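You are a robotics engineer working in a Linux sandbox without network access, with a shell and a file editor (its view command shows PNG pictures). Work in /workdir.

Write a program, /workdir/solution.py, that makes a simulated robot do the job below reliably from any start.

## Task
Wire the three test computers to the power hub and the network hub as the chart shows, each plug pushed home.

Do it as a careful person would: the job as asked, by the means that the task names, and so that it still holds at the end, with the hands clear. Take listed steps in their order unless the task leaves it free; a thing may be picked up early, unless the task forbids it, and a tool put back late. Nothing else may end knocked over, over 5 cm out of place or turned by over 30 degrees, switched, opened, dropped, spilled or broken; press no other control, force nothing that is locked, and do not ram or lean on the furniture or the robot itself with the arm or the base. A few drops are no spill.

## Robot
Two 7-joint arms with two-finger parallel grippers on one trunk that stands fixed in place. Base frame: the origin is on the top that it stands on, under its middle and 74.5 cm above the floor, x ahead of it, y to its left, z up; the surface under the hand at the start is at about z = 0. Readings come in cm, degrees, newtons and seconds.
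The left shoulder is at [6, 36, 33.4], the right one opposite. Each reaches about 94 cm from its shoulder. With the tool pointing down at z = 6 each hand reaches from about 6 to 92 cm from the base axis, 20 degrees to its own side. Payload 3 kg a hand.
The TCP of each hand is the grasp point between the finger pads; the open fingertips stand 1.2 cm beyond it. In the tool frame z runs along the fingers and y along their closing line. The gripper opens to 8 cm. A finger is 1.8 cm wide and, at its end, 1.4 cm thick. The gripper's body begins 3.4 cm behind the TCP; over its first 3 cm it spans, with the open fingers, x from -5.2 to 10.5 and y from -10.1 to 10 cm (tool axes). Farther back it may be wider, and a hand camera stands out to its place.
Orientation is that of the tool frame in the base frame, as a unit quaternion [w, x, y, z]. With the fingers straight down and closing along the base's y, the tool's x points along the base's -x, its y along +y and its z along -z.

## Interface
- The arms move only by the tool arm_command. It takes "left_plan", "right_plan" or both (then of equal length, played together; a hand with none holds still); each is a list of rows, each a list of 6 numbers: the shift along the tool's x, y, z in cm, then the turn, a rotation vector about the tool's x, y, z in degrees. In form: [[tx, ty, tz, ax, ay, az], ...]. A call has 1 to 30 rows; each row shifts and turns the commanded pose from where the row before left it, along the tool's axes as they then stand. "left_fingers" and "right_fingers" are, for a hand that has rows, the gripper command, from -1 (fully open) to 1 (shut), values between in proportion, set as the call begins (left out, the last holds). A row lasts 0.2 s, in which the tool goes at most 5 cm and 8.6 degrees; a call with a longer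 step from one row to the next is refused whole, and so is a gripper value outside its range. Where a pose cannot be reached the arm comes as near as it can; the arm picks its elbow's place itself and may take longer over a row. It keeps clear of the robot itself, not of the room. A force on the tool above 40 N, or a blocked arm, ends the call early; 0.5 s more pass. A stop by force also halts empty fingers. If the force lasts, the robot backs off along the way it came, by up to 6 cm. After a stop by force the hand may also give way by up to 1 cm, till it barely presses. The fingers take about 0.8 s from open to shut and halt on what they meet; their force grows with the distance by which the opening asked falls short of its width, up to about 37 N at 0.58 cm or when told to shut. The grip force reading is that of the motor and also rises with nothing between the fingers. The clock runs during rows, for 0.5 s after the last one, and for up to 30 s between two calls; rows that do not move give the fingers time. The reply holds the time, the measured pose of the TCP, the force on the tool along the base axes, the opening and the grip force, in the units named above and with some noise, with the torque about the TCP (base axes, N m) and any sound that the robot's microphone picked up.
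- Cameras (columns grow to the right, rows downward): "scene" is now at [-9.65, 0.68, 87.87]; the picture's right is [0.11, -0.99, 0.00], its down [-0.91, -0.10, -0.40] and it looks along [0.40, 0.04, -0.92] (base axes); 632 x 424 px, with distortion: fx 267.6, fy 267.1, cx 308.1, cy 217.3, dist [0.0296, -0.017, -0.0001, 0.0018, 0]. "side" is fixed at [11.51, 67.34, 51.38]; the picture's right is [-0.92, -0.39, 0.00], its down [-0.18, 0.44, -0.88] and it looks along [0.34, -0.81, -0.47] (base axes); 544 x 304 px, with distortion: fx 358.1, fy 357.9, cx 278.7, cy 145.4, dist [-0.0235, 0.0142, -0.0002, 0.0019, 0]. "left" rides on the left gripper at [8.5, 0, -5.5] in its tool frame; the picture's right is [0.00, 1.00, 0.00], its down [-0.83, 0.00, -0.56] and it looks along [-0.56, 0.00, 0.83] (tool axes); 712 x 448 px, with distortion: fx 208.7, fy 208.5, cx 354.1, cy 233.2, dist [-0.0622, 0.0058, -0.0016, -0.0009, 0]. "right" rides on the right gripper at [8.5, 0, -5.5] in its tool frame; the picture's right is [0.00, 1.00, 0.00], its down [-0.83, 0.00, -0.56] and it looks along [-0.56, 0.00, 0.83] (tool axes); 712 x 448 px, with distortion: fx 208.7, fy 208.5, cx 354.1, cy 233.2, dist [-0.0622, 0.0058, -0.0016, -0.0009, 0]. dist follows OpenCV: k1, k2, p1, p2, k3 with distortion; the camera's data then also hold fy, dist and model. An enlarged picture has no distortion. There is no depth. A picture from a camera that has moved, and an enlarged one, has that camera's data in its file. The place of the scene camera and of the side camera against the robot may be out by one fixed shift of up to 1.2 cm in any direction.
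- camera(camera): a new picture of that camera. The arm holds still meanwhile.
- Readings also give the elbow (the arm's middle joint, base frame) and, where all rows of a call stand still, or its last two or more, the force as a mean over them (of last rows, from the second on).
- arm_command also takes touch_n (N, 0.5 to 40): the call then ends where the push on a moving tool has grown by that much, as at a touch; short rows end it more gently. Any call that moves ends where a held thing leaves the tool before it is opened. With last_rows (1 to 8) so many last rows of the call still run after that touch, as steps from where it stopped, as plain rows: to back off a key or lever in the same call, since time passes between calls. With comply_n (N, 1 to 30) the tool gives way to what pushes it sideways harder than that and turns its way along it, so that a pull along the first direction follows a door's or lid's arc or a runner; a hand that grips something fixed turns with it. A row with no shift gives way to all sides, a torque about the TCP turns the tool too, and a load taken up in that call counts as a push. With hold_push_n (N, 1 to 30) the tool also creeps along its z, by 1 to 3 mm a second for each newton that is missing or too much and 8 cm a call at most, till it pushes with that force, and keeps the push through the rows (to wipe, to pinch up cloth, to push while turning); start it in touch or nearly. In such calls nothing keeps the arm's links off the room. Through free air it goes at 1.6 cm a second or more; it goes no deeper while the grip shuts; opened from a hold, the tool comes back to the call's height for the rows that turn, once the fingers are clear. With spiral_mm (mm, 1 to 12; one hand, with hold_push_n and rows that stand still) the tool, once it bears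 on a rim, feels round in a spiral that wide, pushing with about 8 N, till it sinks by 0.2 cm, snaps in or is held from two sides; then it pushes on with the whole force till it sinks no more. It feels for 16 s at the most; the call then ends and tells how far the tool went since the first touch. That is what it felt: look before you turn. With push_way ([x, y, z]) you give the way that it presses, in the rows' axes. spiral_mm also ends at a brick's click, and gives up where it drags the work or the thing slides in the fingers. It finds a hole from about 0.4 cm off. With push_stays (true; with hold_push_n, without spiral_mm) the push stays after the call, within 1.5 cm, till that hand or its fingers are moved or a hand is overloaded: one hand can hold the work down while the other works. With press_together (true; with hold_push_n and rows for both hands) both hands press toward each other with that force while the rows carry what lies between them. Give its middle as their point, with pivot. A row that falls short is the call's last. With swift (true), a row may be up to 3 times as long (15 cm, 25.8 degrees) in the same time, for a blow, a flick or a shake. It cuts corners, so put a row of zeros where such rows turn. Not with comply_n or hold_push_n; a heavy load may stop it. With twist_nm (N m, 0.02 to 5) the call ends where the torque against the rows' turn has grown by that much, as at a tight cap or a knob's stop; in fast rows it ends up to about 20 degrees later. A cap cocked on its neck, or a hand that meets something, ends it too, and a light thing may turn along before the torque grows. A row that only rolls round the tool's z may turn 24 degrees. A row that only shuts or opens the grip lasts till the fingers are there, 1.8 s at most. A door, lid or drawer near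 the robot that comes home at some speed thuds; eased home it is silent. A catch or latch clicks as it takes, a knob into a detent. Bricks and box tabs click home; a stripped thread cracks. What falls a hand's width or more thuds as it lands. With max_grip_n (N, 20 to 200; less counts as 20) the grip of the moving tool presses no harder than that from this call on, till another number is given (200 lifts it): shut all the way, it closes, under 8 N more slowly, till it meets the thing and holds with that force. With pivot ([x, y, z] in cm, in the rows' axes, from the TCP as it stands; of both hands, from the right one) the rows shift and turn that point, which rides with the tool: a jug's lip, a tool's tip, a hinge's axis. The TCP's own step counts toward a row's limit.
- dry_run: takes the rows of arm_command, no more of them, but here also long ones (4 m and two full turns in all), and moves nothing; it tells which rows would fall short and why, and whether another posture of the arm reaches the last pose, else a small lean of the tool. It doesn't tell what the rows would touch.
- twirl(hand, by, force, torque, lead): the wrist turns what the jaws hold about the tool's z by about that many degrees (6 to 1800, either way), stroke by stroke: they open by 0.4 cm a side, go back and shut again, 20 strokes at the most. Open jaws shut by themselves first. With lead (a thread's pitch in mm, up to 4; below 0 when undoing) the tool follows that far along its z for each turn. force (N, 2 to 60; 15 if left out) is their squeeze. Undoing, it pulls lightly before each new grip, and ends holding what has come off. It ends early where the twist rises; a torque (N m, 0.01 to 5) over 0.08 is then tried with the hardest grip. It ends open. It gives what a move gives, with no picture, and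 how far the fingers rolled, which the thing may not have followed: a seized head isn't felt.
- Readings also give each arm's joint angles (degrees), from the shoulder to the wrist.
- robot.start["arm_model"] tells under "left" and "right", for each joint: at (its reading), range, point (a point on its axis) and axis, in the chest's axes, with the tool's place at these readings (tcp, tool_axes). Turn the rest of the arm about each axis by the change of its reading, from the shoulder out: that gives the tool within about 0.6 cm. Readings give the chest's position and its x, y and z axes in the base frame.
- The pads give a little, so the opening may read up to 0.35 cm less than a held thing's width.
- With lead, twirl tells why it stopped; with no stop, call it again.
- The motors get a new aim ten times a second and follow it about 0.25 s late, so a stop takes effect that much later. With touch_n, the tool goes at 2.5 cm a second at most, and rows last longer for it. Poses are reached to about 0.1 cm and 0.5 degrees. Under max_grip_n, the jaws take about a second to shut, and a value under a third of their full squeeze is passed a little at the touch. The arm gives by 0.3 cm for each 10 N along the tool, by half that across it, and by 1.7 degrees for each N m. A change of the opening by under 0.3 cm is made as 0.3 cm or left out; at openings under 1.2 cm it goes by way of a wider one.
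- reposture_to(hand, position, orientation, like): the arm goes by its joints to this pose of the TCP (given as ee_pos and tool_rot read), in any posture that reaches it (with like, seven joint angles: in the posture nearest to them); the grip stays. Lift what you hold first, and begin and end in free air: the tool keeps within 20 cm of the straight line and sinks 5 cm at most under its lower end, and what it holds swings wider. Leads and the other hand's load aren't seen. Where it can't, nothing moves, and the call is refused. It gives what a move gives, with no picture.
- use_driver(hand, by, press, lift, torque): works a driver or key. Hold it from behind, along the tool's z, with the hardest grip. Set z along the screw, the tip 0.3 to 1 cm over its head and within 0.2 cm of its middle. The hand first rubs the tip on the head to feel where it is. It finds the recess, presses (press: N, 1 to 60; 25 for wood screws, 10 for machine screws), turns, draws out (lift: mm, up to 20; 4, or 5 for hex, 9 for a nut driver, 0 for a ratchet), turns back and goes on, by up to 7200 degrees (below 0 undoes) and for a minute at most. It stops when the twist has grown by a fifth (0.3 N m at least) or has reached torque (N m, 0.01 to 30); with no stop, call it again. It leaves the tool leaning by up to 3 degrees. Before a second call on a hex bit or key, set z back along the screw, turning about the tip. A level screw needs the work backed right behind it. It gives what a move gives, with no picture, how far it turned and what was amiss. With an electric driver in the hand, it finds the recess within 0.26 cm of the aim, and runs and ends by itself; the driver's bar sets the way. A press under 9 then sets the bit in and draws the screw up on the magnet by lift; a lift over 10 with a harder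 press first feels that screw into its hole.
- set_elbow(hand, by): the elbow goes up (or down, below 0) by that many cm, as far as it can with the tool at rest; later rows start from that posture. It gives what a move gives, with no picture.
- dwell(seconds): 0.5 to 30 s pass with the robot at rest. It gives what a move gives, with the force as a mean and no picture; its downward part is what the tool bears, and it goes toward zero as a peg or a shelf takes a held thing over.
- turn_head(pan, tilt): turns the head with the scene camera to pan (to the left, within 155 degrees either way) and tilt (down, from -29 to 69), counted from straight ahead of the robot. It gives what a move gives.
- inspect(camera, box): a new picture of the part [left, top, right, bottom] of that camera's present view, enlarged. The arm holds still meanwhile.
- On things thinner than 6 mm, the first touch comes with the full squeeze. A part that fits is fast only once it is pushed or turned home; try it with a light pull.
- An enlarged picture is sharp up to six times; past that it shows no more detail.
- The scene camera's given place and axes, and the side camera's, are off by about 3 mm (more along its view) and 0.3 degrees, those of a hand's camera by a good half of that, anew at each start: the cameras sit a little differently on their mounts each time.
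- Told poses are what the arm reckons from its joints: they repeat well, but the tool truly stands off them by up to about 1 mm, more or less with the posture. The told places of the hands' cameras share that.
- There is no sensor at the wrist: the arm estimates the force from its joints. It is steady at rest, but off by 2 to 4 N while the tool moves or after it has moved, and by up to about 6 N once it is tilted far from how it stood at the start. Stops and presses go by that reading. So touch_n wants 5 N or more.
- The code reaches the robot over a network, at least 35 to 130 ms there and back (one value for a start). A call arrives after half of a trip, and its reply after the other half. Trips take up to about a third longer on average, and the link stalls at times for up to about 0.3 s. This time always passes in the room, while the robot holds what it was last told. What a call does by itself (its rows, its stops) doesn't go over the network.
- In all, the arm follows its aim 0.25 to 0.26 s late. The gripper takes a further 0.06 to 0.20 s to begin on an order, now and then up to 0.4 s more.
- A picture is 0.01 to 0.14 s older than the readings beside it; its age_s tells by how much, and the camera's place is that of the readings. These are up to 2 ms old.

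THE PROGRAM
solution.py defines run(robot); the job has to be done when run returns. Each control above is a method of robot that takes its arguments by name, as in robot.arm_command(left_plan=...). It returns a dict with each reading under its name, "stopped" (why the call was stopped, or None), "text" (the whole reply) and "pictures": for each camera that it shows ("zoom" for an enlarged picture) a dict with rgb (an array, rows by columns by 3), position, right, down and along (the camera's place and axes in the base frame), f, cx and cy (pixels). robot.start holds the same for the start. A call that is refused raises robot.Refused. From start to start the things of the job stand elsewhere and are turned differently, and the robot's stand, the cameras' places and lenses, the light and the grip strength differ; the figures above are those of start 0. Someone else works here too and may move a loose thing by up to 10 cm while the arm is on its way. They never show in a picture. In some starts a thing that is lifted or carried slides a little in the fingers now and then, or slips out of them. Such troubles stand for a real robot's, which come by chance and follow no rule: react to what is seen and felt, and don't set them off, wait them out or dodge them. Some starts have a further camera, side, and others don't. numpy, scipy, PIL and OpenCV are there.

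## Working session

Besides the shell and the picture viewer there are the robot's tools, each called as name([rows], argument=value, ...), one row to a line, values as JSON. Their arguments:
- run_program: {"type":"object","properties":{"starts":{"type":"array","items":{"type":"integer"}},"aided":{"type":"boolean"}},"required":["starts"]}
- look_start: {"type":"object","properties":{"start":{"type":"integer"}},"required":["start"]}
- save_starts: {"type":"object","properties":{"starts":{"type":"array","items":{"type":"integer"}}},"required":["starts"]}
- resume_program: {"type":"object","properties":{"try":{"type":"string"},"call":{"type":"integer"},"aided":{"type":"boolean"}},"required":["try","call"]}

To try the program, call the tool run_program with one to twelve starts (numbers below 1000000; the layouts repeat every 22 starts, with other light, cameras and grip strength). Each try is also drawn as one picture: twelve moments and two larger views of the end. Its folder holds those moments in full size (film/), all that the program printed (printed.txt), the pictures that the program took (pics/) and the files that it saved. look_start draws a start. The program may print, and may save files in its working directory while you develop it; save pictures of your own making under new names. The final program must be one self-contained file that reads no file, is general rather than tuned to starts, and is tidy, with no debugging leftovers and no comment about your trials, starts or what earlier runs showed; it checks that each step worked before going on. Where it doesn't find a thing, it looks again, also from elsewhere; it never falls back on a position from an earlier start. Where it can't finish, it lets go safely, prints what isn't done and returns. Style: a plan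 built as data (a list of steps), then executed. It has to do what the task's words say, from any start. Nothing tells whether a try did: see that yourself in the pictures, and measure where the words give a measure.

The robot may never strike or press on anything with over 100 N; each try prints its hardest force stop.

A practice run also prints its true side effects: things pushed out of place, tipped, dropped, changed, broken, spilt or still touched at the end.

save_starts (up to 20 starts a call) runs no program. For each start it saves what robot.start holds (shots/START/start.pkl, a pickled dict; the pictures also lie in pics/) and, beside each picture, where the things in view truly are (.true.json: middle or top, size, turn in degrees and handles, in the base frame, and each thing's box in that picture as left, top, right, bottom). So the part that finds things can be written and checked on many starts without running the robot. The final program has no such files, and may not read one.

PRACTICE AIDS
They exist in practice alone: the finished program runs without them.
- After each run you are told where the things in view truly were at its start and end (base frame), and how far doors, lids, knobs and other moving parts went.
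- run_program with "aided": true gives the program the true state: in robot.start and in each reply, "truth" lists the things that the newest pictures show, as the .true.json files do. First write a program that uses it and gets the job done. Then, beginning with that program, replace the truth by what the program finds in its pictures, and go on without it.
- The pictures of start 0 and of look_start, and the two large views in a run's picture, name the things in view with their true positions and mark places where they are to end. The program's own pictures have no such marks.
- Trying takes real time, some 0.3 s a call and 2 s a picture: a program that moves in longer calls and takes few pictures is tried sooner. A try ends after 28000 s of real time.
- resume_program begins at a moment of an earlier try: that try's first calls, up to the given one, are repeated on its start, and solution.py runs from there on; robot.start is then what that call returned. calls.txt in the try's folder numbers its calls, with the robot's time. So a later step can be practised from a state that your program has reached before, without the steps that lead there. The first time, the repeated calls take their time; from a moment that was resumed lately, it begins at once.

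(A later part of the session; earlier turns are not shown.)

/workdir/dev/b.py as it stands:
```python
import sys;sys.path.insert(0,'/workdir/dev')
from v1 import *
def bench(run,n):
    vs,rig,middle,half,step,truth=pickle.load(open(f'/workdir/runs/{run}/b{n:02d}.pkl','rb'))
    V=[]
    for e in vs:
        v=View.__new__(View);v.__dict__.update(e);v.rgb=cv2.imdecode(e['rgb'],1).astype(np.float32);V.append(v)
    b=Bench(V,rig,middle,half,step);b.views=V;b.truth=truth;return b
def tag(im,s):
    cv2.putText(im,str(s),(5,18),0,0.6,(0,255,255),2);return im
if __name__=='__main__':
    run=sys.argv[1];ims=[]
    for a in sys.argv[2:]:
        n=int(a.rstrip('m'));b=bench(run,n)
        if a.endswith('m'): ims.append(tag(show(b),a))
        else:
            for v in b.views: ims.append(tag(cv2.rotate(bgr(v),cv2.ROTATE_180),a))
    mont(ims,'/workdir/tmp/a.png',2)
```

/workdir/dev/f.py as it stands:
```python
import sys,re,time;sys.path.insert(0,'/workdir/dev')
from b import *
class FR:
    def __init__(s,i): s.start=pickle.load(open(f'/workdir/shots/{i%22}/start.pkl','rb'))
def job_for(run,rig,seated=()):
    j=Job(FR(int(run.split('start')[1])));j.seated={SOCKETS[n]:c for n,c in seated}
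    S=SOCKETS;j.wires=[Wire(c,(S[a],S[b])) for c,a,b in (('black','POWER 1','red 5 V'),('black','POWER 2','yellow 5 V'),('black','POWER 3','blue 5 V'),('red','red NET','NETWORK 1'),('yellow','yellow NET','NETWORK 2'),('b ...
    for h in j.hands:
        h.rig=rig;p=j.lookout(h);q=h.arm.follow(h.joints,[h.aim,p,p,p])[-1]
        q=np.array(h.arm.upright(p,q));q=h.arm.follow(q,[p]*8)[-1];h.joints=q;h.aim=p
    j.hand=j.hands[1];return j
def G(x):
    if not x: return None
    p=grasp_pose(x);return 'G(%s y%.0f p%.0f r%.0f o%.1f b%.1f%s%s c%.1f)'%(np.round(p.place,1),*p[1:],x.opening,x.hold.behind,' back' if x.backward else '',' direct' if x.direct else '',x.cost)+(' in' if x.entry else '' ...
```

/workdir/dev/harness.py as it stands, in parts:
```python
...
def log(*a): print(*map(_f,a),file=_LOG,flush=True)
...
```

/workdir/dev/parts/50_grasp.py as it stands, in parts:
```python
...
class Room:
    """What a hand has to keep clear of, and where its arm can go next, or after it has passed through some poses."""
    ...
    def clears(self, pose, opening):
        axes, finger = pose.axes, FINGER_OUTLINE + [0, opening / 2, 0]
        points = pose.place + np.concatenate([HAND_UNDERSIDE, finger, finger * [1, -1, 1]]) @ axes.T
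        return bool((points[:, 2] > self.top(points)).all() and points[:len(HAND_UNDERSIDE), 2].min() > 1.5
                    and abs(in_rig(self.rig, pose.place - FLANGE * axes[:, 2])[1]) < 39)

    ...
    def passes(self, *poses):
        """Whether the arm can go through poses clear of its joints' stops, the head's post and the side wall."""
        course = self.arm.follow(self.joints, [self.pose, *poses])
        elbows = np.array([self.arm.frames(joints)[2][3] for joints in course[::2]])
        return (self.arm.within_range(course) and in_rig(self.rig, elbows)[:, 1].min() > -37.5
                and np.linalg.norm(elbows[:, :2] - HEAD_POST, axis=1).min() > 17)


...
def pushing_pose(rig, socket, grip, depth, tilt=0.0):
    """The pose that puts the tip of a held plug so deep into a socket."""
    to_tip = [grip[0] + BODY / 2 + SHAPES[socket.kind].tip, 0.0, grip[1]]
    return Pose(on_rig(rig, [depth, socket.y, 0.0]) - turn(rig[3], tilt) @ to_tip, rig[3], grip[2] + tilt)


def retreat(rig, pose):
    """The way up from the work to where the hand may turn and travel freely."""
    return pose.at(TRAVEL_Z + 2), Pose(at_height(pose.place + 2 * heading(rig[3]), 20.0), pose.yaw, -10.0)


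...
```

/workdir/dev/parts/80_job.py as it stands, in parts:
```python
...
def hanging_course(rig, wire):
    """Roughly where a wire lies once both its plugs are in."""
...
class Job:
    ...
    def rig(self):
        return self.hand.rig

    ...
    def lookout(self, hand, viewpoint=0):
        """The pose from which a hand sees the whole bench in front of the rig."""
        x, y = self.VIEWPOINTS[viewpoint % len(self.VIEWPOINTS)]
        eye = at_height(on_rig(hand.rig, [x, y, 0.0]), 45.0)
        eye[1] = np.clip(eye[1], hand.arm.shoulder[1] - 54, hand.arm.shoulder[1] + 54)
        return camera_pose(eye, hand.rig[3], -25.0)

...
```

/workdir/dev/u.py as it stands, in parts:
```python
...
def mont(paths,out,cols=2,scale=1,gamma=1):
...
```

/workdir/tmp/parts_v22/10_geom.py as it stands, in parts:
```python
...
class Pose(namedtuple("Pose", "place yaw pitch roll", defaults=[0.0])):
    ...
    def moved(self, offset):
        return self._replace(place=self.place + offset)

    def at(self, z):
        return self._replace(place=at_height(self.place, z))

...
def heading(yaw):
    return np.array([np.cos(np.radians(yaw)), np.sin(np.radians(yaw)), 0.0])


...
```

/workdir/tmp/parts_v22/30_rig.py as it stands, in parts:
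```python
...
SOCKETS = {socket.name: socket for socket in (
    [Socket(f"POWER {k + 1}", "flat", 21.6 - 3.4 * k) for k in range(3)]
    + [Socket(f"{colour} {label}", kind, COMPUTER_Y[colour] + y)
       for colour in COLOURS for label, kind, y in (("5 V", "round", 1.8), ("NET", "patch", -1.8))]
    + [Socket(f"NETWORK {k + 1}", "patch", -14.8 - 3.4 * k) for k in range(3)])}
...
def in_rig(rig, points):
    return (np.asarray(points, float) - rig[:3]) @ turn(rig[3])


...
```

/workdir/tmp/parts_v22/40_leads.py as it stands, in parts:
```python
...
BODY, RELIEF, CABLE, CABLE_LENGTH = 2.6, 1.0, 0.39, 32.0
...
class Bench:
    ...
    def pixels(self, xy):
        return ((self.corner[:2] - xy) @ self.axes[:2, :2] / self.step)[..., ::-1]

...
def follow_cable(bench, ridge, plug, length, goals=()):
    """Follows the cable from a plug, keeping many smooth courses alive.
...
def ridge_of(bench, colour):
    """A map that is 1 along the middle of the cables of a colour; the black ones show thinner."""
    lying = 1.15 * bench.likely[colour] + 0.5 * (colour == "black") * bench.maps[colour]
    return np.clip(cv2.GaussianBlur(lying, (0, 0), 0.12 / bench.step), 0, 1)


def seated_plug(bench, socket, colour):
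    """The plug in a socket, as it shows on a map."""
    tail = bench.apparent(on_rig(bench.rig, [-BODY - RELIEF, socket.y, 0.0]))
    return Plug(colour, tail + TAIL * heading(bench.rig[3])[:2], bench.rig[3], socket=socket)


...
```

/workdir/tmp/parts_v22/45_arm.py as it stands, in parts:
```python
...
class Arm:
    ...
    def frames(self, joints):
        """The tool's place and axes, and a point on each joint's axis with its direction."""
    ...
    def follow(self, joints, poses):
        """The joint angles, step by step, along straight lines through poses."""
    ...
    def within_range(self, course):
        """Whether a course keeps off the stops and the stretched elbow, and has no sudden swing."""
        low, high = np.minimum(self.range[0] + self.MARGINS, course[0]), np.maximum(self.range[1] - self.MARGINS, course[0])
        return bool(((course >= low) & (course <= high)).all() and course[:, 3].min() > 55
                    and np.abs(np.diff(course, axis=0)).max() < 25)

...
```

View /workdir/tmp/a.png

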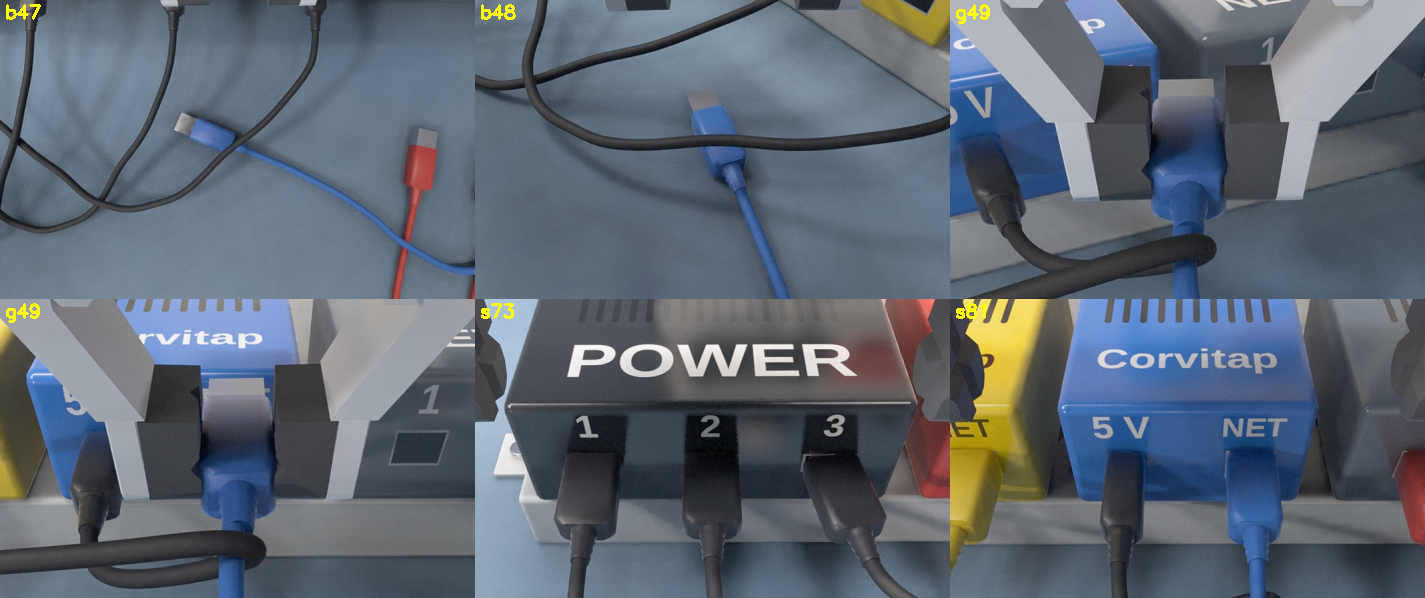

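```bash
cd /workdir; grep -v "choose_grasp\|look_closely\|still_there" runs/027_start34/log.txt | cut -c1-200 | awk '/#212/,/#315/' | grep -v "seat "; echo; grep -v "choose_grasp\|look_closely\|still_there" runs/027_start34/log.txt | cut -c1-200 | awk '/#335/,/#500/'
```

```text
  #212 loose_leads B33 black -> ((<black flat [36.6 -5.2] y21 s0.93 w1.47> <black round [36.6 -9.6] y25 s0.87 w1.03>) (<black round [ 33.4 -22.6] y-35 s0.92 w1.02> <black flat [ 45.2 -13.4] y-0 s1.00 
  #212 loose_ends -> (E(<black round [ 33.4 -22.6] y-35 s0.92 w1.02> yellow 5 V t0.0 ()))
  #216 chosen <black round [ 33.4 -22.6] y-35 s0.95 w1.15> G([ 32.8 -22.4   1.7] y-35 p-16 r5 o2.0 b0.7 direct c1.3) leave yellow 5 V right
  #221 pick_up -> True (1.08) -0.00
      regrip 36 [  0.58  -1.12 -16.  ] [ 0.   -0.19  0.77]
      heard#231 snap [ 43.79 -30.12   5.32]
  #234 push_in yellow 5 V -> True
  #234 connect POWER 2-yellow 5 V -> True t=409 cpu=61 

  #238 loose_leads B37 black -> ((<black flat [36.2 -5.6] y40 s0.90 w1.48> <black round [ 37.3 -11.4] y59 s0.77 w0.97>))
  #238 loose_ends -> (E(<black round [ 37.3 -11.4] y59 s0.77 w0.97> red 5 V t1.0 (POWER 2-yellow 5 V)) E(<black flat [36.2 -5.6] y40 s0.90 w1.48> POWER 1 t6.7 ()))
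  #238 choose_swing B37 R <black round [ 37.3 -11.4] y59 s0.77 w0.97> -> G([ 34.3 -15.9   1.4] y39 p-4 r0 o2.4 b5.3 c3.2) leave P([ 30.3 -15.9   1.6] y39 p-4 r0)
  #238 choose_swing B37 L <black round [ 37.3 -11.4] y59 s0.77 w0.97> -> G([ 24.6 -18.9   1.4] y-39 p4 r-0 o2.0 b16.3 c2.5) leave P([ 20.6 -18.9   1.6] y-39 p4 r-0)
  #243 pick_up -> True (0.38) 0.04
      stop#244 touch [ 33.54 -15.86   1.57]
      heard#244 pop [ 33.54 -15.86   1.57]
  #261 press_home POWER 2 -> None
  #261 check_seats -> 5
  #261 connect POWER 1-red 5 V -> False t=451 cpu=63 

  #270 check_seats -> 5
  #273 loose_leads B50 red -> ((<red patch [ 36.7 -49.5] y-4 s1.00 w1.45> <red patch [ 37.  -45.2] y-4 s1.00 w1.41>))
  #273 loose_leads B50 yellow -> ((<yellow patch [ 27. -51.] y4 s0.99 w1.43> <yellow patch [ 28.3 -47.8] y-3 s0.78 w1.27>))
  #273 loose_leads B50 blue -> ()
  #273 loose_leads B50 black -> ((<black flat [34.4 -9.1] y52 s0.94 w1.50> <black flat [ 37.3 -14.6] y58 s0.83 w1.34>) (<black flat [ 40.9 -11.3] y48 s0.91 w1.46> <black round [ 45.1 -29.9] y0 s1.00 w
  #273 plan_wiring -> ((POWER 2-yellow 5 V None) (POWER 1-red 5 V [ 35.88 -11.87]) (red NET-NETWORK 1 [ 36.89 -47.34]) (yellow NET-NETWORK 2 [ 27.68 -49.38]))
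  #275 loose_leads B51 black -> ((<black flat [34.4 -9.1] y52 s0.94 w1.50> <black flat [ 37.3 -14.6] y58 s0.83 w1.34>) (<black flat [ 40.9 -11.3] y48 s0.91 w1.46> <black round [ 45.1 -29.9] y0 s1.00 w
  #275 loose_ends -> (E(<black flat [ 40.9 -11.3] y48 s0.91 w1.46> POWER 2 t0.0 ()))
  #277 chosen <black flat [ 40.9 -11.5] y49 s0.90 w1.70> G([ 40.  -12.1   1.9] y49 p12 r-10 o2.2 b0.7 direct c2.2) POWER 2 right
  #282 pick_up -> True (0.07 1.56) 0.04
      regrip 54 [ 1.05 -1.39 12.  ] [0.19 0.   4.91]
  #287 push_in POWER 2 -> False
  #291 put_down P([37.4 -5.   1.5] y0 p12 r0) 7.40 ->
  #294 loose_leads B55 black -> ((<black flat [38.7 -4.8] y23 s0.87 w1.47> <black round [ 45.1 -29.9] y0 s1.00 w0.00 @yellow 5 V>) (<black round [ 38.5 -13.8] y42 s0.89 w1.08> <black flat [34.9 -9.6] 
  #294 loose_ends -> (E(<black flat [38.7 -4.8] y23 s0.87 w1.47> POWER 2 t0.0 ()))
  #296 chosen <black flat [38.6 -5. ] y22 s0.86 w1.60> G([38.4 -5.1  1.4] y22 p4 r0 o2.4 b0.0 direct c0.1) POWER 2 right
  #301 pick_up -> True (1.68) -0.01
      squared (1.75) 0.00
  #309 put_down P([35.1 -4.   1.5] y0 p14 r0) 7.40 ->
      elbow (1.10 -49.09 62.89)
  #313 loose_leads B58 black -> ((<black flat [36.3 -3.3] y46 s0.87 w1.44> <black round [ 45.1 -29.9] y0 s1.00 w0.00 @yellow 5 V>) (<black flat [34.7 -9.7] y52 s0.88 w1.56> <black round [ 38.5 -13.8] 
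  #313 loose_ends -> (E(<black flat [36.3 -3.3] y46 s0.87 w1.44> POWER 2 t0.0 ()))
  #315 chosen <black flat [36.2 -3.5] y49 s0.91 w1.69> G([36.  -3.6  1.4] y41 p4 r0 o2.8 b0.0 direct c0.2) POWER 2 right

  #335 loose_leads B62 black -> ((<black flat [34.9 -9.6] y49 s0.94 w1.44> <black round [ 38.5 -13.9] y44 s0.78 w1.09>))
  #335 loose_ends -> (E(<black round [ 38.5 -13.9] y44 s0.78 w1.09> red 5 V t0.0 ()) E(<black flat [34.9 -9.6] y49 s0.94 w1.44> POWER 1 t1.3 ()))
  #337 chosen <black flat [34.9 -9.7] y48 s0.94 w1.60> G([34.6 -9.8  1.6] y48 p4 r-5 o2.4 b0.0 direct c0.5) POWER 1 right
  #342 pick_up -> True (1.56) 0.09
      grip 65 [ 0.22 -1.19  4.  ] [0. 0. 0.]
      stop#351 touch [ 43.23 -10.37   5.4 ]
      spiral#353 [ 43.52 -10.28   5.26]
      grip 66 [ 0.22 -1.19  4.  ] [0. 0. 0.]
      heard#363 snap [ 44.04 -10.34   5.35]
  #366 push_in POWER 1 -> True
  #369 loose_leads B67 black -> ((<black round [ 41.  -14.7] y25 s0.76 w1.04> <black flat [45.1 -8.3] y0 s1.00 w0.00 @POWER 1>))
  #369 loose_ends -> (E(<black round [ 41.  -14.7] y25 s0.76 w1.04> red 5 V t0.0 ()))
  #373 chosen <black round [ 40.5 -15.4] y18 s0.52 w1.04> G([ 36.3 -16.9   1.4] y18 p4 r0 o1.3 b4.3 c6.6) in[-0.  -0.9] leave red 5 V left
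  #383 pick_up -> False (0.07) 6.07
  #386 loose_leads B70 black -> ((<black round [ 42.  -15.5] y-165 s0.56 w1.14> <black flat [45.2 -9.7] y-0 s1.00 w0.00 @POWER 1>))
  #386 loose_ends -> (E(<black round [ 42.  -15.5] y-165 s0.56 w1.14> red 5 V t0.0 ()))
  #386 choose_end -> None
  #389 loose_leads B71 black -> ((<black round [ 41.9 -15.5] y-166 s0.55 w1.13> <black flat [44.7 -9.7] y-0 s1.00 w0.00 @POWER 1>))
  #389 loose_ends -> (E(<black round [ 41.9 -15.5] y-166 s0.55 w1.13> red 5 V t0.0 ()))
  #389 choose_end -> None
  #391 loose_leads B72 black -> ((<black round [ 42.1 -15.5] y14 s0.57 w1.14> <black flat [44.7 -9.7] y-0 s1.00 w0.00 @POWER 1>))
  #391 loose_ends -> (E(<black round [ 42.1 -15.5] y14 s0.57 w1.14> red 5 V t0.0 ()))
  #393 chosen <black round [ 42.  -15.5] y14 s0.72 w1.25> G([ 31.6 -16.5   1.4] y-7 p4 r-0 o2.0 b10.3 c7.0) in[0.1 0.9] leave red 5 V left
  #395 pick_up -> False () 7.03
  #399 loose_leads B75 black -> ((<black round [ 42.1 -15.4] y14 s0.56 w1.09> <black flat [44.7 -9.7] y-0 s1.00 w0.00 @POWER 1>))
  #399 loose_ends -> (E(<black round [ 42.1 -15.4] y14 s0.56 w1.09> red 5 V t0.0 ()))
  #401 chosen <black round [ 42.  -15.5] y13 s0.73 w1.15> G([ 31.6 -16.6   1.4] y-11 p4 r-0 o2.0 b10.3 c7.0) in[0.2 0.9] leave red 5 V left
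  #408 pick_up -> True (0.31) 0.15
  #414 put_down P([ 27.5 -14.2   1.4] y-40 p4 r0) 4.00 ->
  #418 loose_leads B77 black -> ((<black round [ 38.4 -22.6] y-28 s0.88 w1.06> <black flat [44.8 -9.7] y-0 s1.00 w0.00 @POWER 1>))
  #418 loose_ends -> (E(<black round [ 38.4 -22.6] y-28 s0.88 w1.06> red 5 V t0.0 ()))
  #420 chosen <black round [ 38.4 -22.6] y-28 s0.91 w1.09> G([ 38.2 -22.6   1.6] y-28 p4 r5 o1.9 b0.0 direct c0.5) red 5 V left
  #425 pick_up -> True (1.08) -0.02
      regrip 80 [ 0.22 -0.97  4.  ] [-0.67  0.08 -2.92]
      heard#434 snap [ 44.43 -22.14   5.1 ]
  #437 push_in red 5 V -> True
  #437 connect POWER 1-red 5 V -> True t=732 cpu=86 

  #441 loose_leads B81 red -> ((<red patch [ 36.7 -49.6] y-6 s0.92 w1.52> <red patch [ 37.1 -45.3] y-5 s0.90 w1.27>))
  #441 loose_ends -> (E(<red patch [ 37.1 -45.3] y-5 s0.90 w1.27> red NET t1.2 (blue NET-NETWORK 3)) E(<red patch [ 36.7 -49.6] y-6 s0.92 w1.52> NETWORK 1 t8.3 ()))
  #441 choose_swing B81 L <red patch [ 37.1 -45.3] y-5 s0.90 w1.27> -> None None
  #441 choose_swing B81 R <red patch [ 37.1 -45.3] y-5 s0.90 w1.27> -> None None
  #445 chosen <red patch [ 37.1 -45.2] y-3 s1.00 w1.40> G([ 36.8 -45.3   1.6] y-3 p4 r5 o2.2 b0.0 direct c0.7) red NET right
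  #450 pick_up -> True (1.39) 0.02
      grip 84 [ 0.22 -0.96  4.  ] [0. 0. 0.]
      stop#459 touch [ 43.01 -25.72   5.23]
      stop#461 it sank and bears again, or is held from two sides; the comm [ 43.65 -25.7    5.28]
      spiral#461 [ 43.65 -25.7    5.28]
      grip 85 [ 0.22 -0.96  4.  ] [0. 0. 0.]
      heard#471 snap [ 44.07 -25.75   5.2 ]
  #474 push_in red NET -> True
  #477 loose_leads B86 red -> ((<red patch [ 40.7 -52.7] y-42 s0.98 w1.40> <red patch [ 45.1 -25.1] y0 s1.00 w0.00 @red NET>))
  #477 loose_ends -> (E(<red patch [ 40.7 -52.7] y-42 s0.98 w1.40> NETWORK 1 t0.0 ()))
  #479 chosen <red patch [ 40.7 -52.5] y-39 s0.90 w1.15> G([ 33.8 -45.4   1.6] y-67 p-30 r-0 o1.7 b10.3 c10.6) in[-0.6 -0.9] NETWORK 1 right
  #487 pick_up -> True (0.26) 0.04
  #492 put_down P([ 32.7 -45.8   1.6] y-67 p-30 r0) 4.00 ->
  #495 loose_leads B89 red -> ((<red patch [ 38.8 -51.9] y-51 s0.00 w2.50> <red patch [ 45.1 -25.1] y0 s1.00 w0.00 @red NET>))
  #495 loose_ends -> (E(<red patch [ 38.8 -51.9] y-51 s0.00 w2.50> NETWORK 1 t0.0 ()))
  #495 choose_end -> None
  #498 loose_leads B90 red -> ((<red patch [ 39.9 -53.1] y-49 s0.99 w1.44> <red patch [ 44.6 -26. ] y0 s1.00 w0.00 @red NET>))
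  #498 loose_ends -> (E(<red patch [ 39.9 -53.1] y-49 s0.99 w1.44> NETWORK 1 t0.0 ()))
  #500 chosen <red patch [ 39.7 -53.3] y-50 s0.68 w0.59> G([ 39.  -52.7   1.8] y-50 p4 r10 o2.2 b0.7 direct c2.6) in[-0.6 -2.1] NETWORK 1 right
```

```bash
cd /workdir; grep -v "look_closely\|still_there" runs/027_start32/log.txt | cut -c1-200 | awk '/#24 /,/#116/' | grep -v "loose_leads"; python dev/q.py 027_start31 0 30
```

```text
  #24 choose_draw B01 L <yellow patch [ 40.6 -40.1] y5 s0.89 w1.60> [-9.12  2.43 -0.  ] -> None
  #24 choose_draw B01 L <yellow patch [ 40.2 -35.7] y-2 s0.86 w1.47> [-9.12  2.43 -0.  ] -> G([ 34.9 -35.8   1.5] y27 p-10 r0 o2.8 b5.3 c2.8) leave
  #24 choose_draw B01 R <yellow patch [ 40.6 -40.1] y5 s0.89 w1.60> [-9.12  2.43 -0.  ] -> None
  #24 choose_draw B01 R <yellow patch [ 40.2 -35.7] y-2 s0.86 w1.47> [-9.12  2.43 -0.  ] -> None
  #29 pick_up -> True (0.34) -0.02
  #35 choose_draw B03 L <yellow patch [ 40.6 -40.1] y5 s0.89 w1.60> [-9.11  2.42 -0.  ] -> None
  #35 choose_draw B03 L <yellow patch [ 30.9 -30.8] y37 s0.98 w1.44> [-9.11  2.42 -0.  ] -> G([ 27.9 -33.1   1.5] y-154 p20 r-0 o2.4 b4.3 back c3.6) leave
  #35 choose_draw B03 R <yellow patch [ 40.6 -40.1] y5 s0.89 w1.60> [-9.11  2.42 -0.  ] -> None
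  #35 choose_draw B03 R <yellow patch [ 30.9 -30.8] y37 s0.98 w1.44> [-9.11  2.42 -0.  ] -> None
  #40 pick_up -> True (0.31) -0.02
      jump#44 False 23.18 [ 71.  28.  13.  87. -16.  70. -65.] [ 28.  71.  81.  87. -75.  88. -41.] P([ 18.8 -30.7  28. ] y-154 p-10 r0)
  #47 choose_draw B05 L <yellow patch [ 40.2 -40. ] y1 s0.89 w1.61> [-8.75  2.33 -0.  ] -> G([ 34.8 -39.9   1.6] y-202 p-22 r0 o2.1 b5.3 back c5.1) leave
  #47 choose_draw B05 L <yellow patch [ 21.2 -28. ] y63 s1.00 w1.39> [-8.75  2.33 -0.  ] -> None
  #47 choose_draw B05 R <yellow patch [ 40.2 -40. ] y1 s0.89 w1.61> [-8.75  2.33 -0.  ] -> None
  #47 choose_draw B05 R <yellow patch [ 21.2 -28. ] y63 s1.00 w1.39> [-8.75  2.33 -0.  ] -> None
  #53 pick_up -> True (0.31) -0.03
      jump#57 True 6.53 [  55.   44.   34.   68.  -34.   70. -111.] [  40.   58.   65.   66.  -60.   81. -103.] P([ 26.1 -37.6  28. ] y-202 p-10 r0)
  #60 choose_draw B07 L <black flat [36.9 20.7] y-22 s0.87 w1.42> [-5.57 -1.5  -0.  ] -> G([33.1 22.3  1.5] y-22 p-16 r-0 o1.3 b4.3 c3.5) leave
  #60 choose_draw B07 L <black round [35.2 16.6] y-21 s0.93 w0.98> [-5.57 -1.5  -0.  ] -> G([30.6 18.2  1.5] y-19 p-16 r-0 o2.0 b5.3 c1.9) leave
  #60 choose_draw B07 R <black flat [36.9 20.7] y-22 s0.87 w1.42> [-5.57 -1.5  -0.  ] -> G([21.1 23.1  1.4] y107 p4 r0 o1.3 b19.3 c3.0) in[-0.1 -0.7] leave
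  #60 choose_draw B07 R <black round [35.2 16.6] y-21 s0.93 w0.98> [-5.57 -1.5  -0.  ] -> G([30.4 18.3  1.4] y-19 p-4 r-0 o2.0 b5.3 c1.7) leave
  #65 pick_up -> True (0.31) 0.05
  #71 choose_draw B09 L <black round [34.1  3.8] y19 s0.96 w1.05> [-2.72 -0.36 -0.  ] -> G([18.  -0.1  1.4] y-44 p4 r-0 o2.0 b17.3 c0.5) leave
  #76 pick_up -> True (0.38) 0.02
  #82 choose_draw B11 L <black flat [36.9 20.7] y-20 s0.87 w1.42> [-5.56 -1.5  -0.  ] -> G([33.1 22.1  1.6] y-20 p-22 r-0 o1.3 b4.3 c3.2) leave
  #82 choose_draw B11 L <black round [30.1 14.6] y-26 s0.95 w1.03> [-5.56 -1.5  -0.  ] -> None
  #82 choose_draw B11 R <black flat [36.9 20.7] y-20 s0.87 w1.42> [-5.56 -1.5  -0.  ] -> G([32.8 22.2  1.4] y-20 p-4 r-0 o1.3 b4.3 c2.8) leave
  #82 choose_draw B11 R <black round [30.1 14.6] y-26 s0.95 w1.03> [-5.56 -1.5  -0.  ] -> G([25.6 16.8  1.5] y-29 p-10 r-0 o2.0 b5.3 c1.8) leave
      stop#86 touch [33.11 22.08  1.79]
  #89 pick_up -> False (0.07) 5.83
  #92 choose_draw B13 L <black flat [36.8 20.5] y-18 s0.87 w1.43> [-5.48 -1.48 -0.  ] -> G([32.  22.1  1.6] y-18 p-22 r-0 o1.3 b5.3 c3.0) leave
  #92 choose_draw B13 L <black round [30.1 14.6] y-27 s0.95 w0.98> [-5.48 -1.48 -0.  ] -> G([26.7 16.4  1.6] y-30 p-22 r-0 o2.0 b4.3 c2.0) leave
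  #92 choose_draw B13 R <black flat [36.8 20.5] y-18 s0.87 w1.43> [-5.48 -1.48 -0.  ] -> G([31.7 22.2  1.4] y-18 p-4 r-0 o1.3 b5.3 c2.7) leave
  #92 choose_draw B13 R <black round [30.1 14.6] y-27 s0.95 w0.98> [-5.48 -1.48 -0.  ] -> G([26.6 16.5  1.5] y-30 p-10 r-0 o2.0 b4.3 c1.8) leave
  #97 pick_up -> True (0.27) 0.02
  #103 choose_draw B15 L <black flat [36.8 20.5] y-18 s0.87 w1.43> [-5.46 -1.47 -0.  ] -> G([31.9 22.1  1.6] y-20 p-22 r-0 o1.3 b5.3 c3.2) leave
  #103 choose_draw B15 L <black round [24.4 11.9] y-53 s0.95 w0.97> [-5.46 -1.47 -0.  ] -> None
  #103 choose_draw B15 R <black flat [36.8 20.5] y-18 s0.87 w1.43> [-5.46 -1.47 -0.  ] -> G([31.6 22.2  1.4] y-20 p-4 r-0 o1.3 b5.3 c2.8) leave
  #103 choose_draw B15 R <black round [24.4 11.9] y-53 s0.95 w0.97> [-5.46 -1.47 -0.  ] -> G([19.6 20.7  1.6] y269 p-22 r-0 o2.4 b10.3 c2.5) leave
  #108 pick_up -> True (0.24) -0.04
  #114 plan_wiring -> ((POWER 3-blue 5 V [36.06 -8.46]) (POWER 2-yellow 5 V [30.21  4.8 ]) (POWER 1-red 5 V [27.92 15.39]) (blue NET-NETWORK 3 [ 29.27 -11.02]) (red NET-NETWORK 1 [ 28.7  -22.79]) (yel
20
```

View /workdir/tmp/a.png

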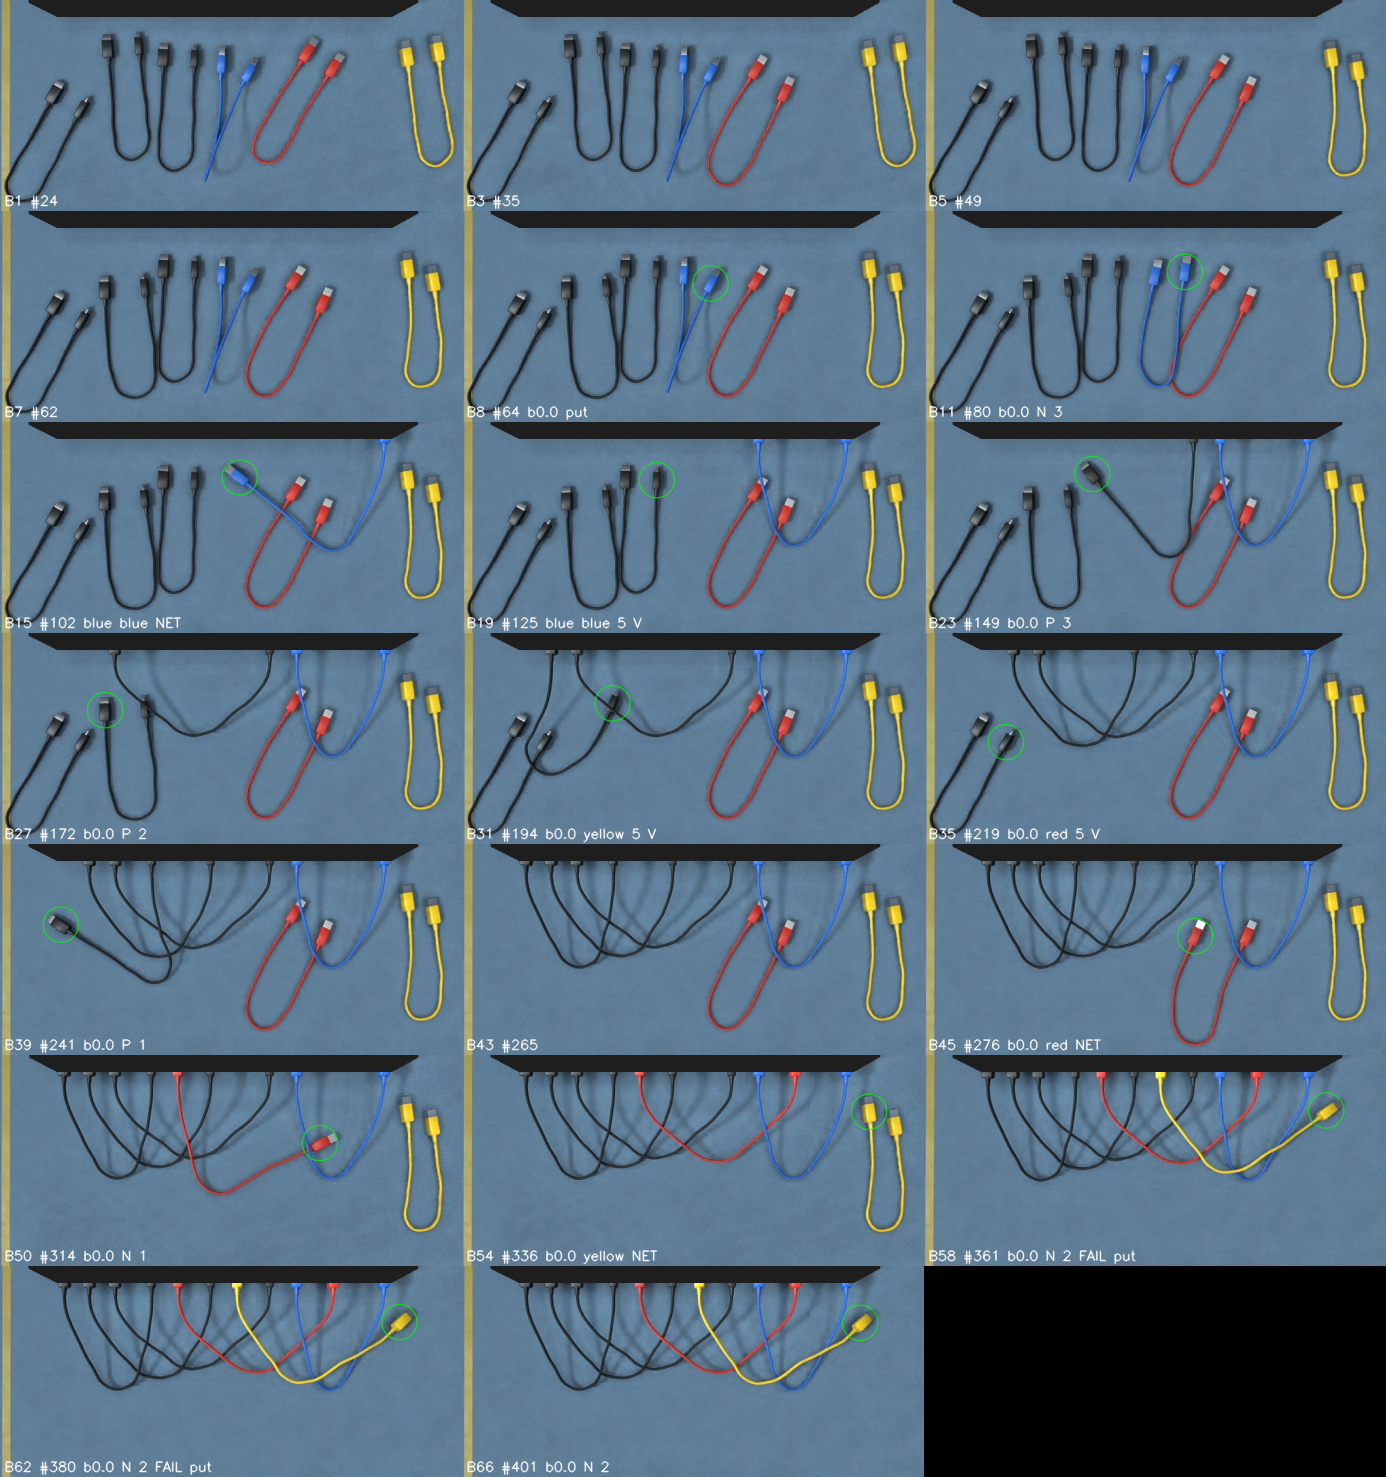

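```bash
cd /workdir; grep -v "look_closely\|still_there\|loose_leads" runs/027_start31/log.txt | cut -c1-200 | awk '/#361/,/#430/' | grep -v seat; cat dev/parts/45_arm.py; cat > tmp/t10.py <<'EOF'
import sys;sys.path.insert(0,'/workdir/dev')
from f import *
b=bench('027_start31',58);j=job_for('027_start31',b.rig,[(n,'x') for n in SOCKETS if n!='NETWORK 2'])
h=j.hands[0];S=SOCKETS['NETWORK 2']
for p in (-4,4,8,10,14,18):
    grip=np.array([0.2,-1.0,p]);before,home=(pushing_pose(b.rig,S,grip,d) for d in (-0.7,1.3))
    r=Room(h,j.seated,[j.lookout(h),before.at(7.4)])
    c=h.arm.follow(r.joints,[r.pose,before,home,*retreat(b.rig,home)])
    el=np.array([h.arm.frames(q)[2][3] for q in c])
    print(p,r.clears(home.moved(-0.6*heading(b.rig[3])),1.4),r.passes(before,home,*retreat(b.rig,home)),h.arm.within_range(c),np.round(in_rig(b.rig,el)[:,1].min()),np.round(c[0]),np.round(c[-1]))
EOF
python tmp/t10.py
```

```text
  #361 loose_ends -> (E(<yellow patch [ 38.6 -38.3] y-54 s1.00 w1.39> NETWORK 2 t0.0 ()))
  #361 choose_grasp B58 L -> G([ 33.1 -30.5   1.5] y-58 p12 r-0 o2.0 b9.3 c8.7) in[-0.8 -1.6]
  #361 choose_grasp B58 R -> G([ 38.3 -38.2   1.8] y-54 p4 r10 o2.2 b0.0 direct c1.0)
  #363 choose_grasp B59 R -> G([ 38.5 -38.1   1.8] y-45 p4 r10 o2.6 b0.0 direct c1.2)
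  #363 chosen <yellow patch [ 38.8 -38.1] y-55 s1.00 w1.44> G([ 38.5 -38.1   1.8] y-45 p4 r10 o2.6 b0.0 direct c1.2) NETWORK 2 right
  #368 pick_up -> True (1.39) 0.04
      regrip 61 [ 0.22 -1.18  4.  ] [-0.07  0.09  6.35]
  #373 push_in NETWORK 2 -> False
  #377 put_down P([ 38.5 -38.1   1.8] y-45 p4 r10) 7.40 ->
  #380 loose_ends -> (E(<yellow patch [ 38.7 -38. ] y-46 s1.00 w1.40> NETWORK 2 t0.0 ()))
  #380 choose_grasp B62 L -> G([ 33.5 -31.1   1.5] y-36 p12 r-0 o2.8 b8.3 c9.6) in[1.2 1.7]
  #380 choose_grasp B62 R -> G([ 38.4 -38.    1.8] y-46 p4 r10 o2.3 b0.0 direct c1.1)
  #382 choose_grasp B63 R -> G([ 38.5 -37.7   1.8] y-48 p4 r10 o2.3 b0.0 direct c1.1)
  #382 chosen <yellow patch [ 38.7 -37.7] y-48 s1.00 w1.44> G([ 38.5 -37.7   1.8] y-48 p4 r10 o2.3 b0.0 direct c1.1) NETWORK 2 right
  #387 pick_up -> True (1.40) -0.08
      regrip 65 [ 0.22 -1.03  4.  ] [-0.01  0.24 10.49]
  #392 push_in NETWORK 2 -> False
  #397 put_down P([ 38.5 -37.7   1.8] y-48 p4 r10) 7.40 ->
  #401 loose_ends -> (E(<yellow patch [ 38.5 -37.8] y-46 s1.00 w1.36> NETWORK 2 t0.0 ()))
  #401 choose_grasp B66 L -> G([ 34.2 -32.1   1.5] y-38 p12 r-0 o2.8 b6.8 c9.1) in[-0.6 -1.8]
  #401 choose_grasp B66 R -> G([ 38.4 -37.9   1.8] y-36 p-4 r10 o2.6 b0.0 direct c1.3)
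  #403 choose_grasp B67 R -> G([ 38.4 -37.6   1.8] y-40 p-4 r10 o2.3 b0.0 direct c1.8)
  #403 chosen <yellow patch [ 38.6 -37.5] y-50 s1.00 w1.44> G([ 38.4 -37.6   1.8] y-40 p-4 r10 o2.3 b0.0 direct c1.8) NETWORK 2 right
  #408 pick_up -> True (1.38) -0.01
      regrip 69 [ 0.08 -1.1  -4.  ] [ 0.05  0.23 12.23]
      heard#417 snap [ 44.   -30.22   5.  ]
  #420 push_in NETWORK 2 -> True
  #420 connect yellow NET-NETWORK 2 -> True t=721 cpu=76 

  #431 plan_wiring -> ()


# ------------------------------------------------------------------ the arms

WRIST, FLANGE = 8.8, 20.7


def steps_between(poses, stride, degrees):
    """The poses on straight lines through given ones, at most a stride and so many degrees apart."""
    points = []
    for last, pose in zip(poses, poses[1:]):
        turning = np.linalg.norm(np.subtract(pose[1:], last[1:]))
        count = int(np.ceil(max(np.linalg.norm(pose.place - last.place) / stride, turning / degrees, 1e-6)))
        points += [last.toward(pose, k / count) for k in range(1, count + 1)]
    return points


class Arm:
    """A model of an arm, which foretells how its joints go: each step is the least that moves the tool as told."""

    MARGINS = np.array([6.0, 6.0, 6.0, 3.5, 8.0, 8.0, 8.0])

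    def __init__(self, start, name):
        model, chest = start["arm_model"][name], np.array(start["chest axes"], float)
        self.side = 1.0 if name == "left" else -1.0
        self.points = start["chest position"] + np.array(model["point"]) @ chest
        self.hinges, self.tool = unit(np.array(model["axis"]) @ chest), (np.array(model["tool_axes"]) @ chest).T
        self.tcp, self.shoulder = start["chest position"] + np.array(model["tcp"]) @ chest, self.points[1]
        self.at, self.range = np.array(model["at"]), np.array(model["range"]).T

    def frames(self, joints):
        """The tool's place and axes, and a point on each joint's axis with its direction."""
        turns = Rotation.from_rotvec(self.hinges * (joints - self.at)[:, None], degrees=True).as_matrix()
        axes, origin, points, hinges = np.eye(3), np.zeros(3), [], []
        for point, hinge, spin in zip(self.points, self.hinges, turns):
            points.append(origin + axes @ point)
            hinges.append(axes @ hinge)
            axes = axes @ spin
            origin = points[-1] - axes @ point
        return origin + axes @ self.tcp, axes @ self.tool, np.array(points), np.array(hinges)

    def follow(self, joints, poses):
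        """The joint angles, step by step, along straight lines through poses."""
        course = [np.asarray(joints, float)]
        for pose in steps_between(poses, 2.0, 4.0) + [poses[-1]]:
            tcp, axes, points, hinges = self.frames(course[-1])
            effect = np.vstack([np.cross(hinges, tcp - points).T / 100, hinges.T])
            miss = np.append((pose.place - tcp) / 100, np.cross(axes.T, pose.axes.T).sum(0) / 2)
            course.append(course[-1] + np.degrees(effect.T @ np.linalg.solve(effect @ effect.T + 1e-5 * np.eye(6), miss)))
        return np.array(course)

    def within_range(self, course):
        """Whether a course keeps off the stops and the stretched elbow, and has no sudden swing."""
        low, high = np.minimum(self.range[0] + self.MARGINS, course[0]), np.maximum(self.range[1] - self.MARGINS, course[0])
        return bool(((course >= low) & (course <= high)).all() and course[:, 3].min() > 55
                    and np.abs(np.diff(course, axis=0)).max() < 25)

    def may_reach(self, pose):
        """A quick test that rules out what is plainly too near, too far or turned too far."""
        flange = pose.place - FLANGE * pose.axes[:, 2] - self.shoulder
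        span = np.linalg.norm(flange - WRIST * unit(at_height(flange, 0.0)))
        return 22.5 < span < 70 and -205 < self.side * (pose.yaw - yaw_of(flange)) < 115

    def upright(self, pose, joints):
        """Joint angles like the given ones, but with the elbow over the line from the shoulder to the hand."""
        bearing = yaw_of(pose.place - FLANGE * pose.axes[:, 2] - self.shoulder)
        return [-self.side * bearing, joints[1], 0.0, joints[3], 0.0, joints[5], self.side * (pose.yaw - bearing)]
-4 True True True -25.0 [ 21.   6. -11. 160.   6.  18.   4.] [ 21.  -8. -14. 147.  -1.  50.   8.]
4 True True True -24.0 [ 19.   6.  -9. 164.   3.   6.   8.] [ 21.  -8. -13. 147.  -0.  50.   8.]
8 True True True -24.0 [ 18.   7. -10. 166.  -8.  -1.  16.] [ 11.  -7.  -3. 147.   1.  50.   7.]
10 True True True -23.0 [ 23.   8. -18. 166. -21.  -4.  27.] [ -3.  -8.  11. 147.   4.  50.   5.]
14 True False False -30.0 [  44.   23.  -47.  150. -109.  -19.  113.] [-59. -19.  67. 146.  23.  54.  -9.]
18 True False False -28.0 [ -21.   12.   17.  152. -121.    2.  115.] [-39. -11.  47. 147.  12.  51.  -1.]
```

```bash
cd /workdir; cat > tmp/t11.py <<'EOF'
import sys;sys.path.insert(0,'/workdir/dev')
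from f import *
def seated_at(run,n):
    S=[]
    for l in open(f'/workdir/runs/{run}/log.txt'):
        if re.search(r'loose_leads B0*%d '%n,l): break
        m=re.search(r'push_in (.*) -> True',l)
        if m: S.append(m[1])
    return S
ims=[]
for a in sys.argv[1:]:
    run,n=a.split(':');n=int(n);b=bench(run,n);S=seated_at(run,n);j=job_for(run,b.rig,[(s,'x') for s in S])
    im=np.clip(b.rgb*np.array([95,125,150]),0,255).astype(np.uint8)[...,::-1].copy();im[~b.seen]=30
    out=[];t=time.process_time()
    for w in j.hung:
        p,q=(seated_plug(b,s,w.colour) for s in w.sockets);ridge=ridge_of(b,w.colour)
        best=min((follow_cable(b,ridge,x,CABLE_LENGTH+4,[y])[1][y] for x,y in ((p,q),(q,p))),key=lambda r:r[0])
        out.append('%.0f/%.1f'%(best[0],len(best[1])/2))
        cv2.polylines(im,[np.int32(b.pixels(best[1]))],False,(0,255,0) if best[0]<30 else (0,0,255),1,cv2.LINE_AA)
        cv2.polylines(im,[np.int32(b.pixels(hanging_course(b.rig,w)))],False,(255,255,255),1,cv2.LINE_AA)
    print(a,out,round(time.process_time()-t,1));ims.append(tag(im[25:300,130:700].copy(),a[-8:]))
mont(ims,'/workdir/tmp/a.png',2)
EOF
python tmp/t11.py 027_start34:{37,62,67,86,94} 027_start32:{42,50} 027_start31:58
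```

```text
027_start34:37 ['3/33.0', '7/33.5', '2/33.5'] 0.7
027_start34:62 ['4/32.0', '8/33.5', '3/33.5'] 0.7
027_start34:67 ['5/33.0', '7/33.5', '2/33.5'] 0.7
027_start34:86 ['6/34.0', '7/33.0', '8/33.5', '5/33.5'] 1.0
027_start34:94 ['6/34.0', '7/33.0', '8/33.5', '5/33.5', '8/33.5'] 1.2
027_start32:42 ['6/33.0', '8/33.0', '11/34.0'] 0.7
027_start32:50 ['2/33.0', '2/33.0', '27/26.5', '2/33.0'] 0.9
027_start31:58 ['2/33.5', '3/33.5', '6/34.0', '5/35.0', '3/33.0'] 1.1
```

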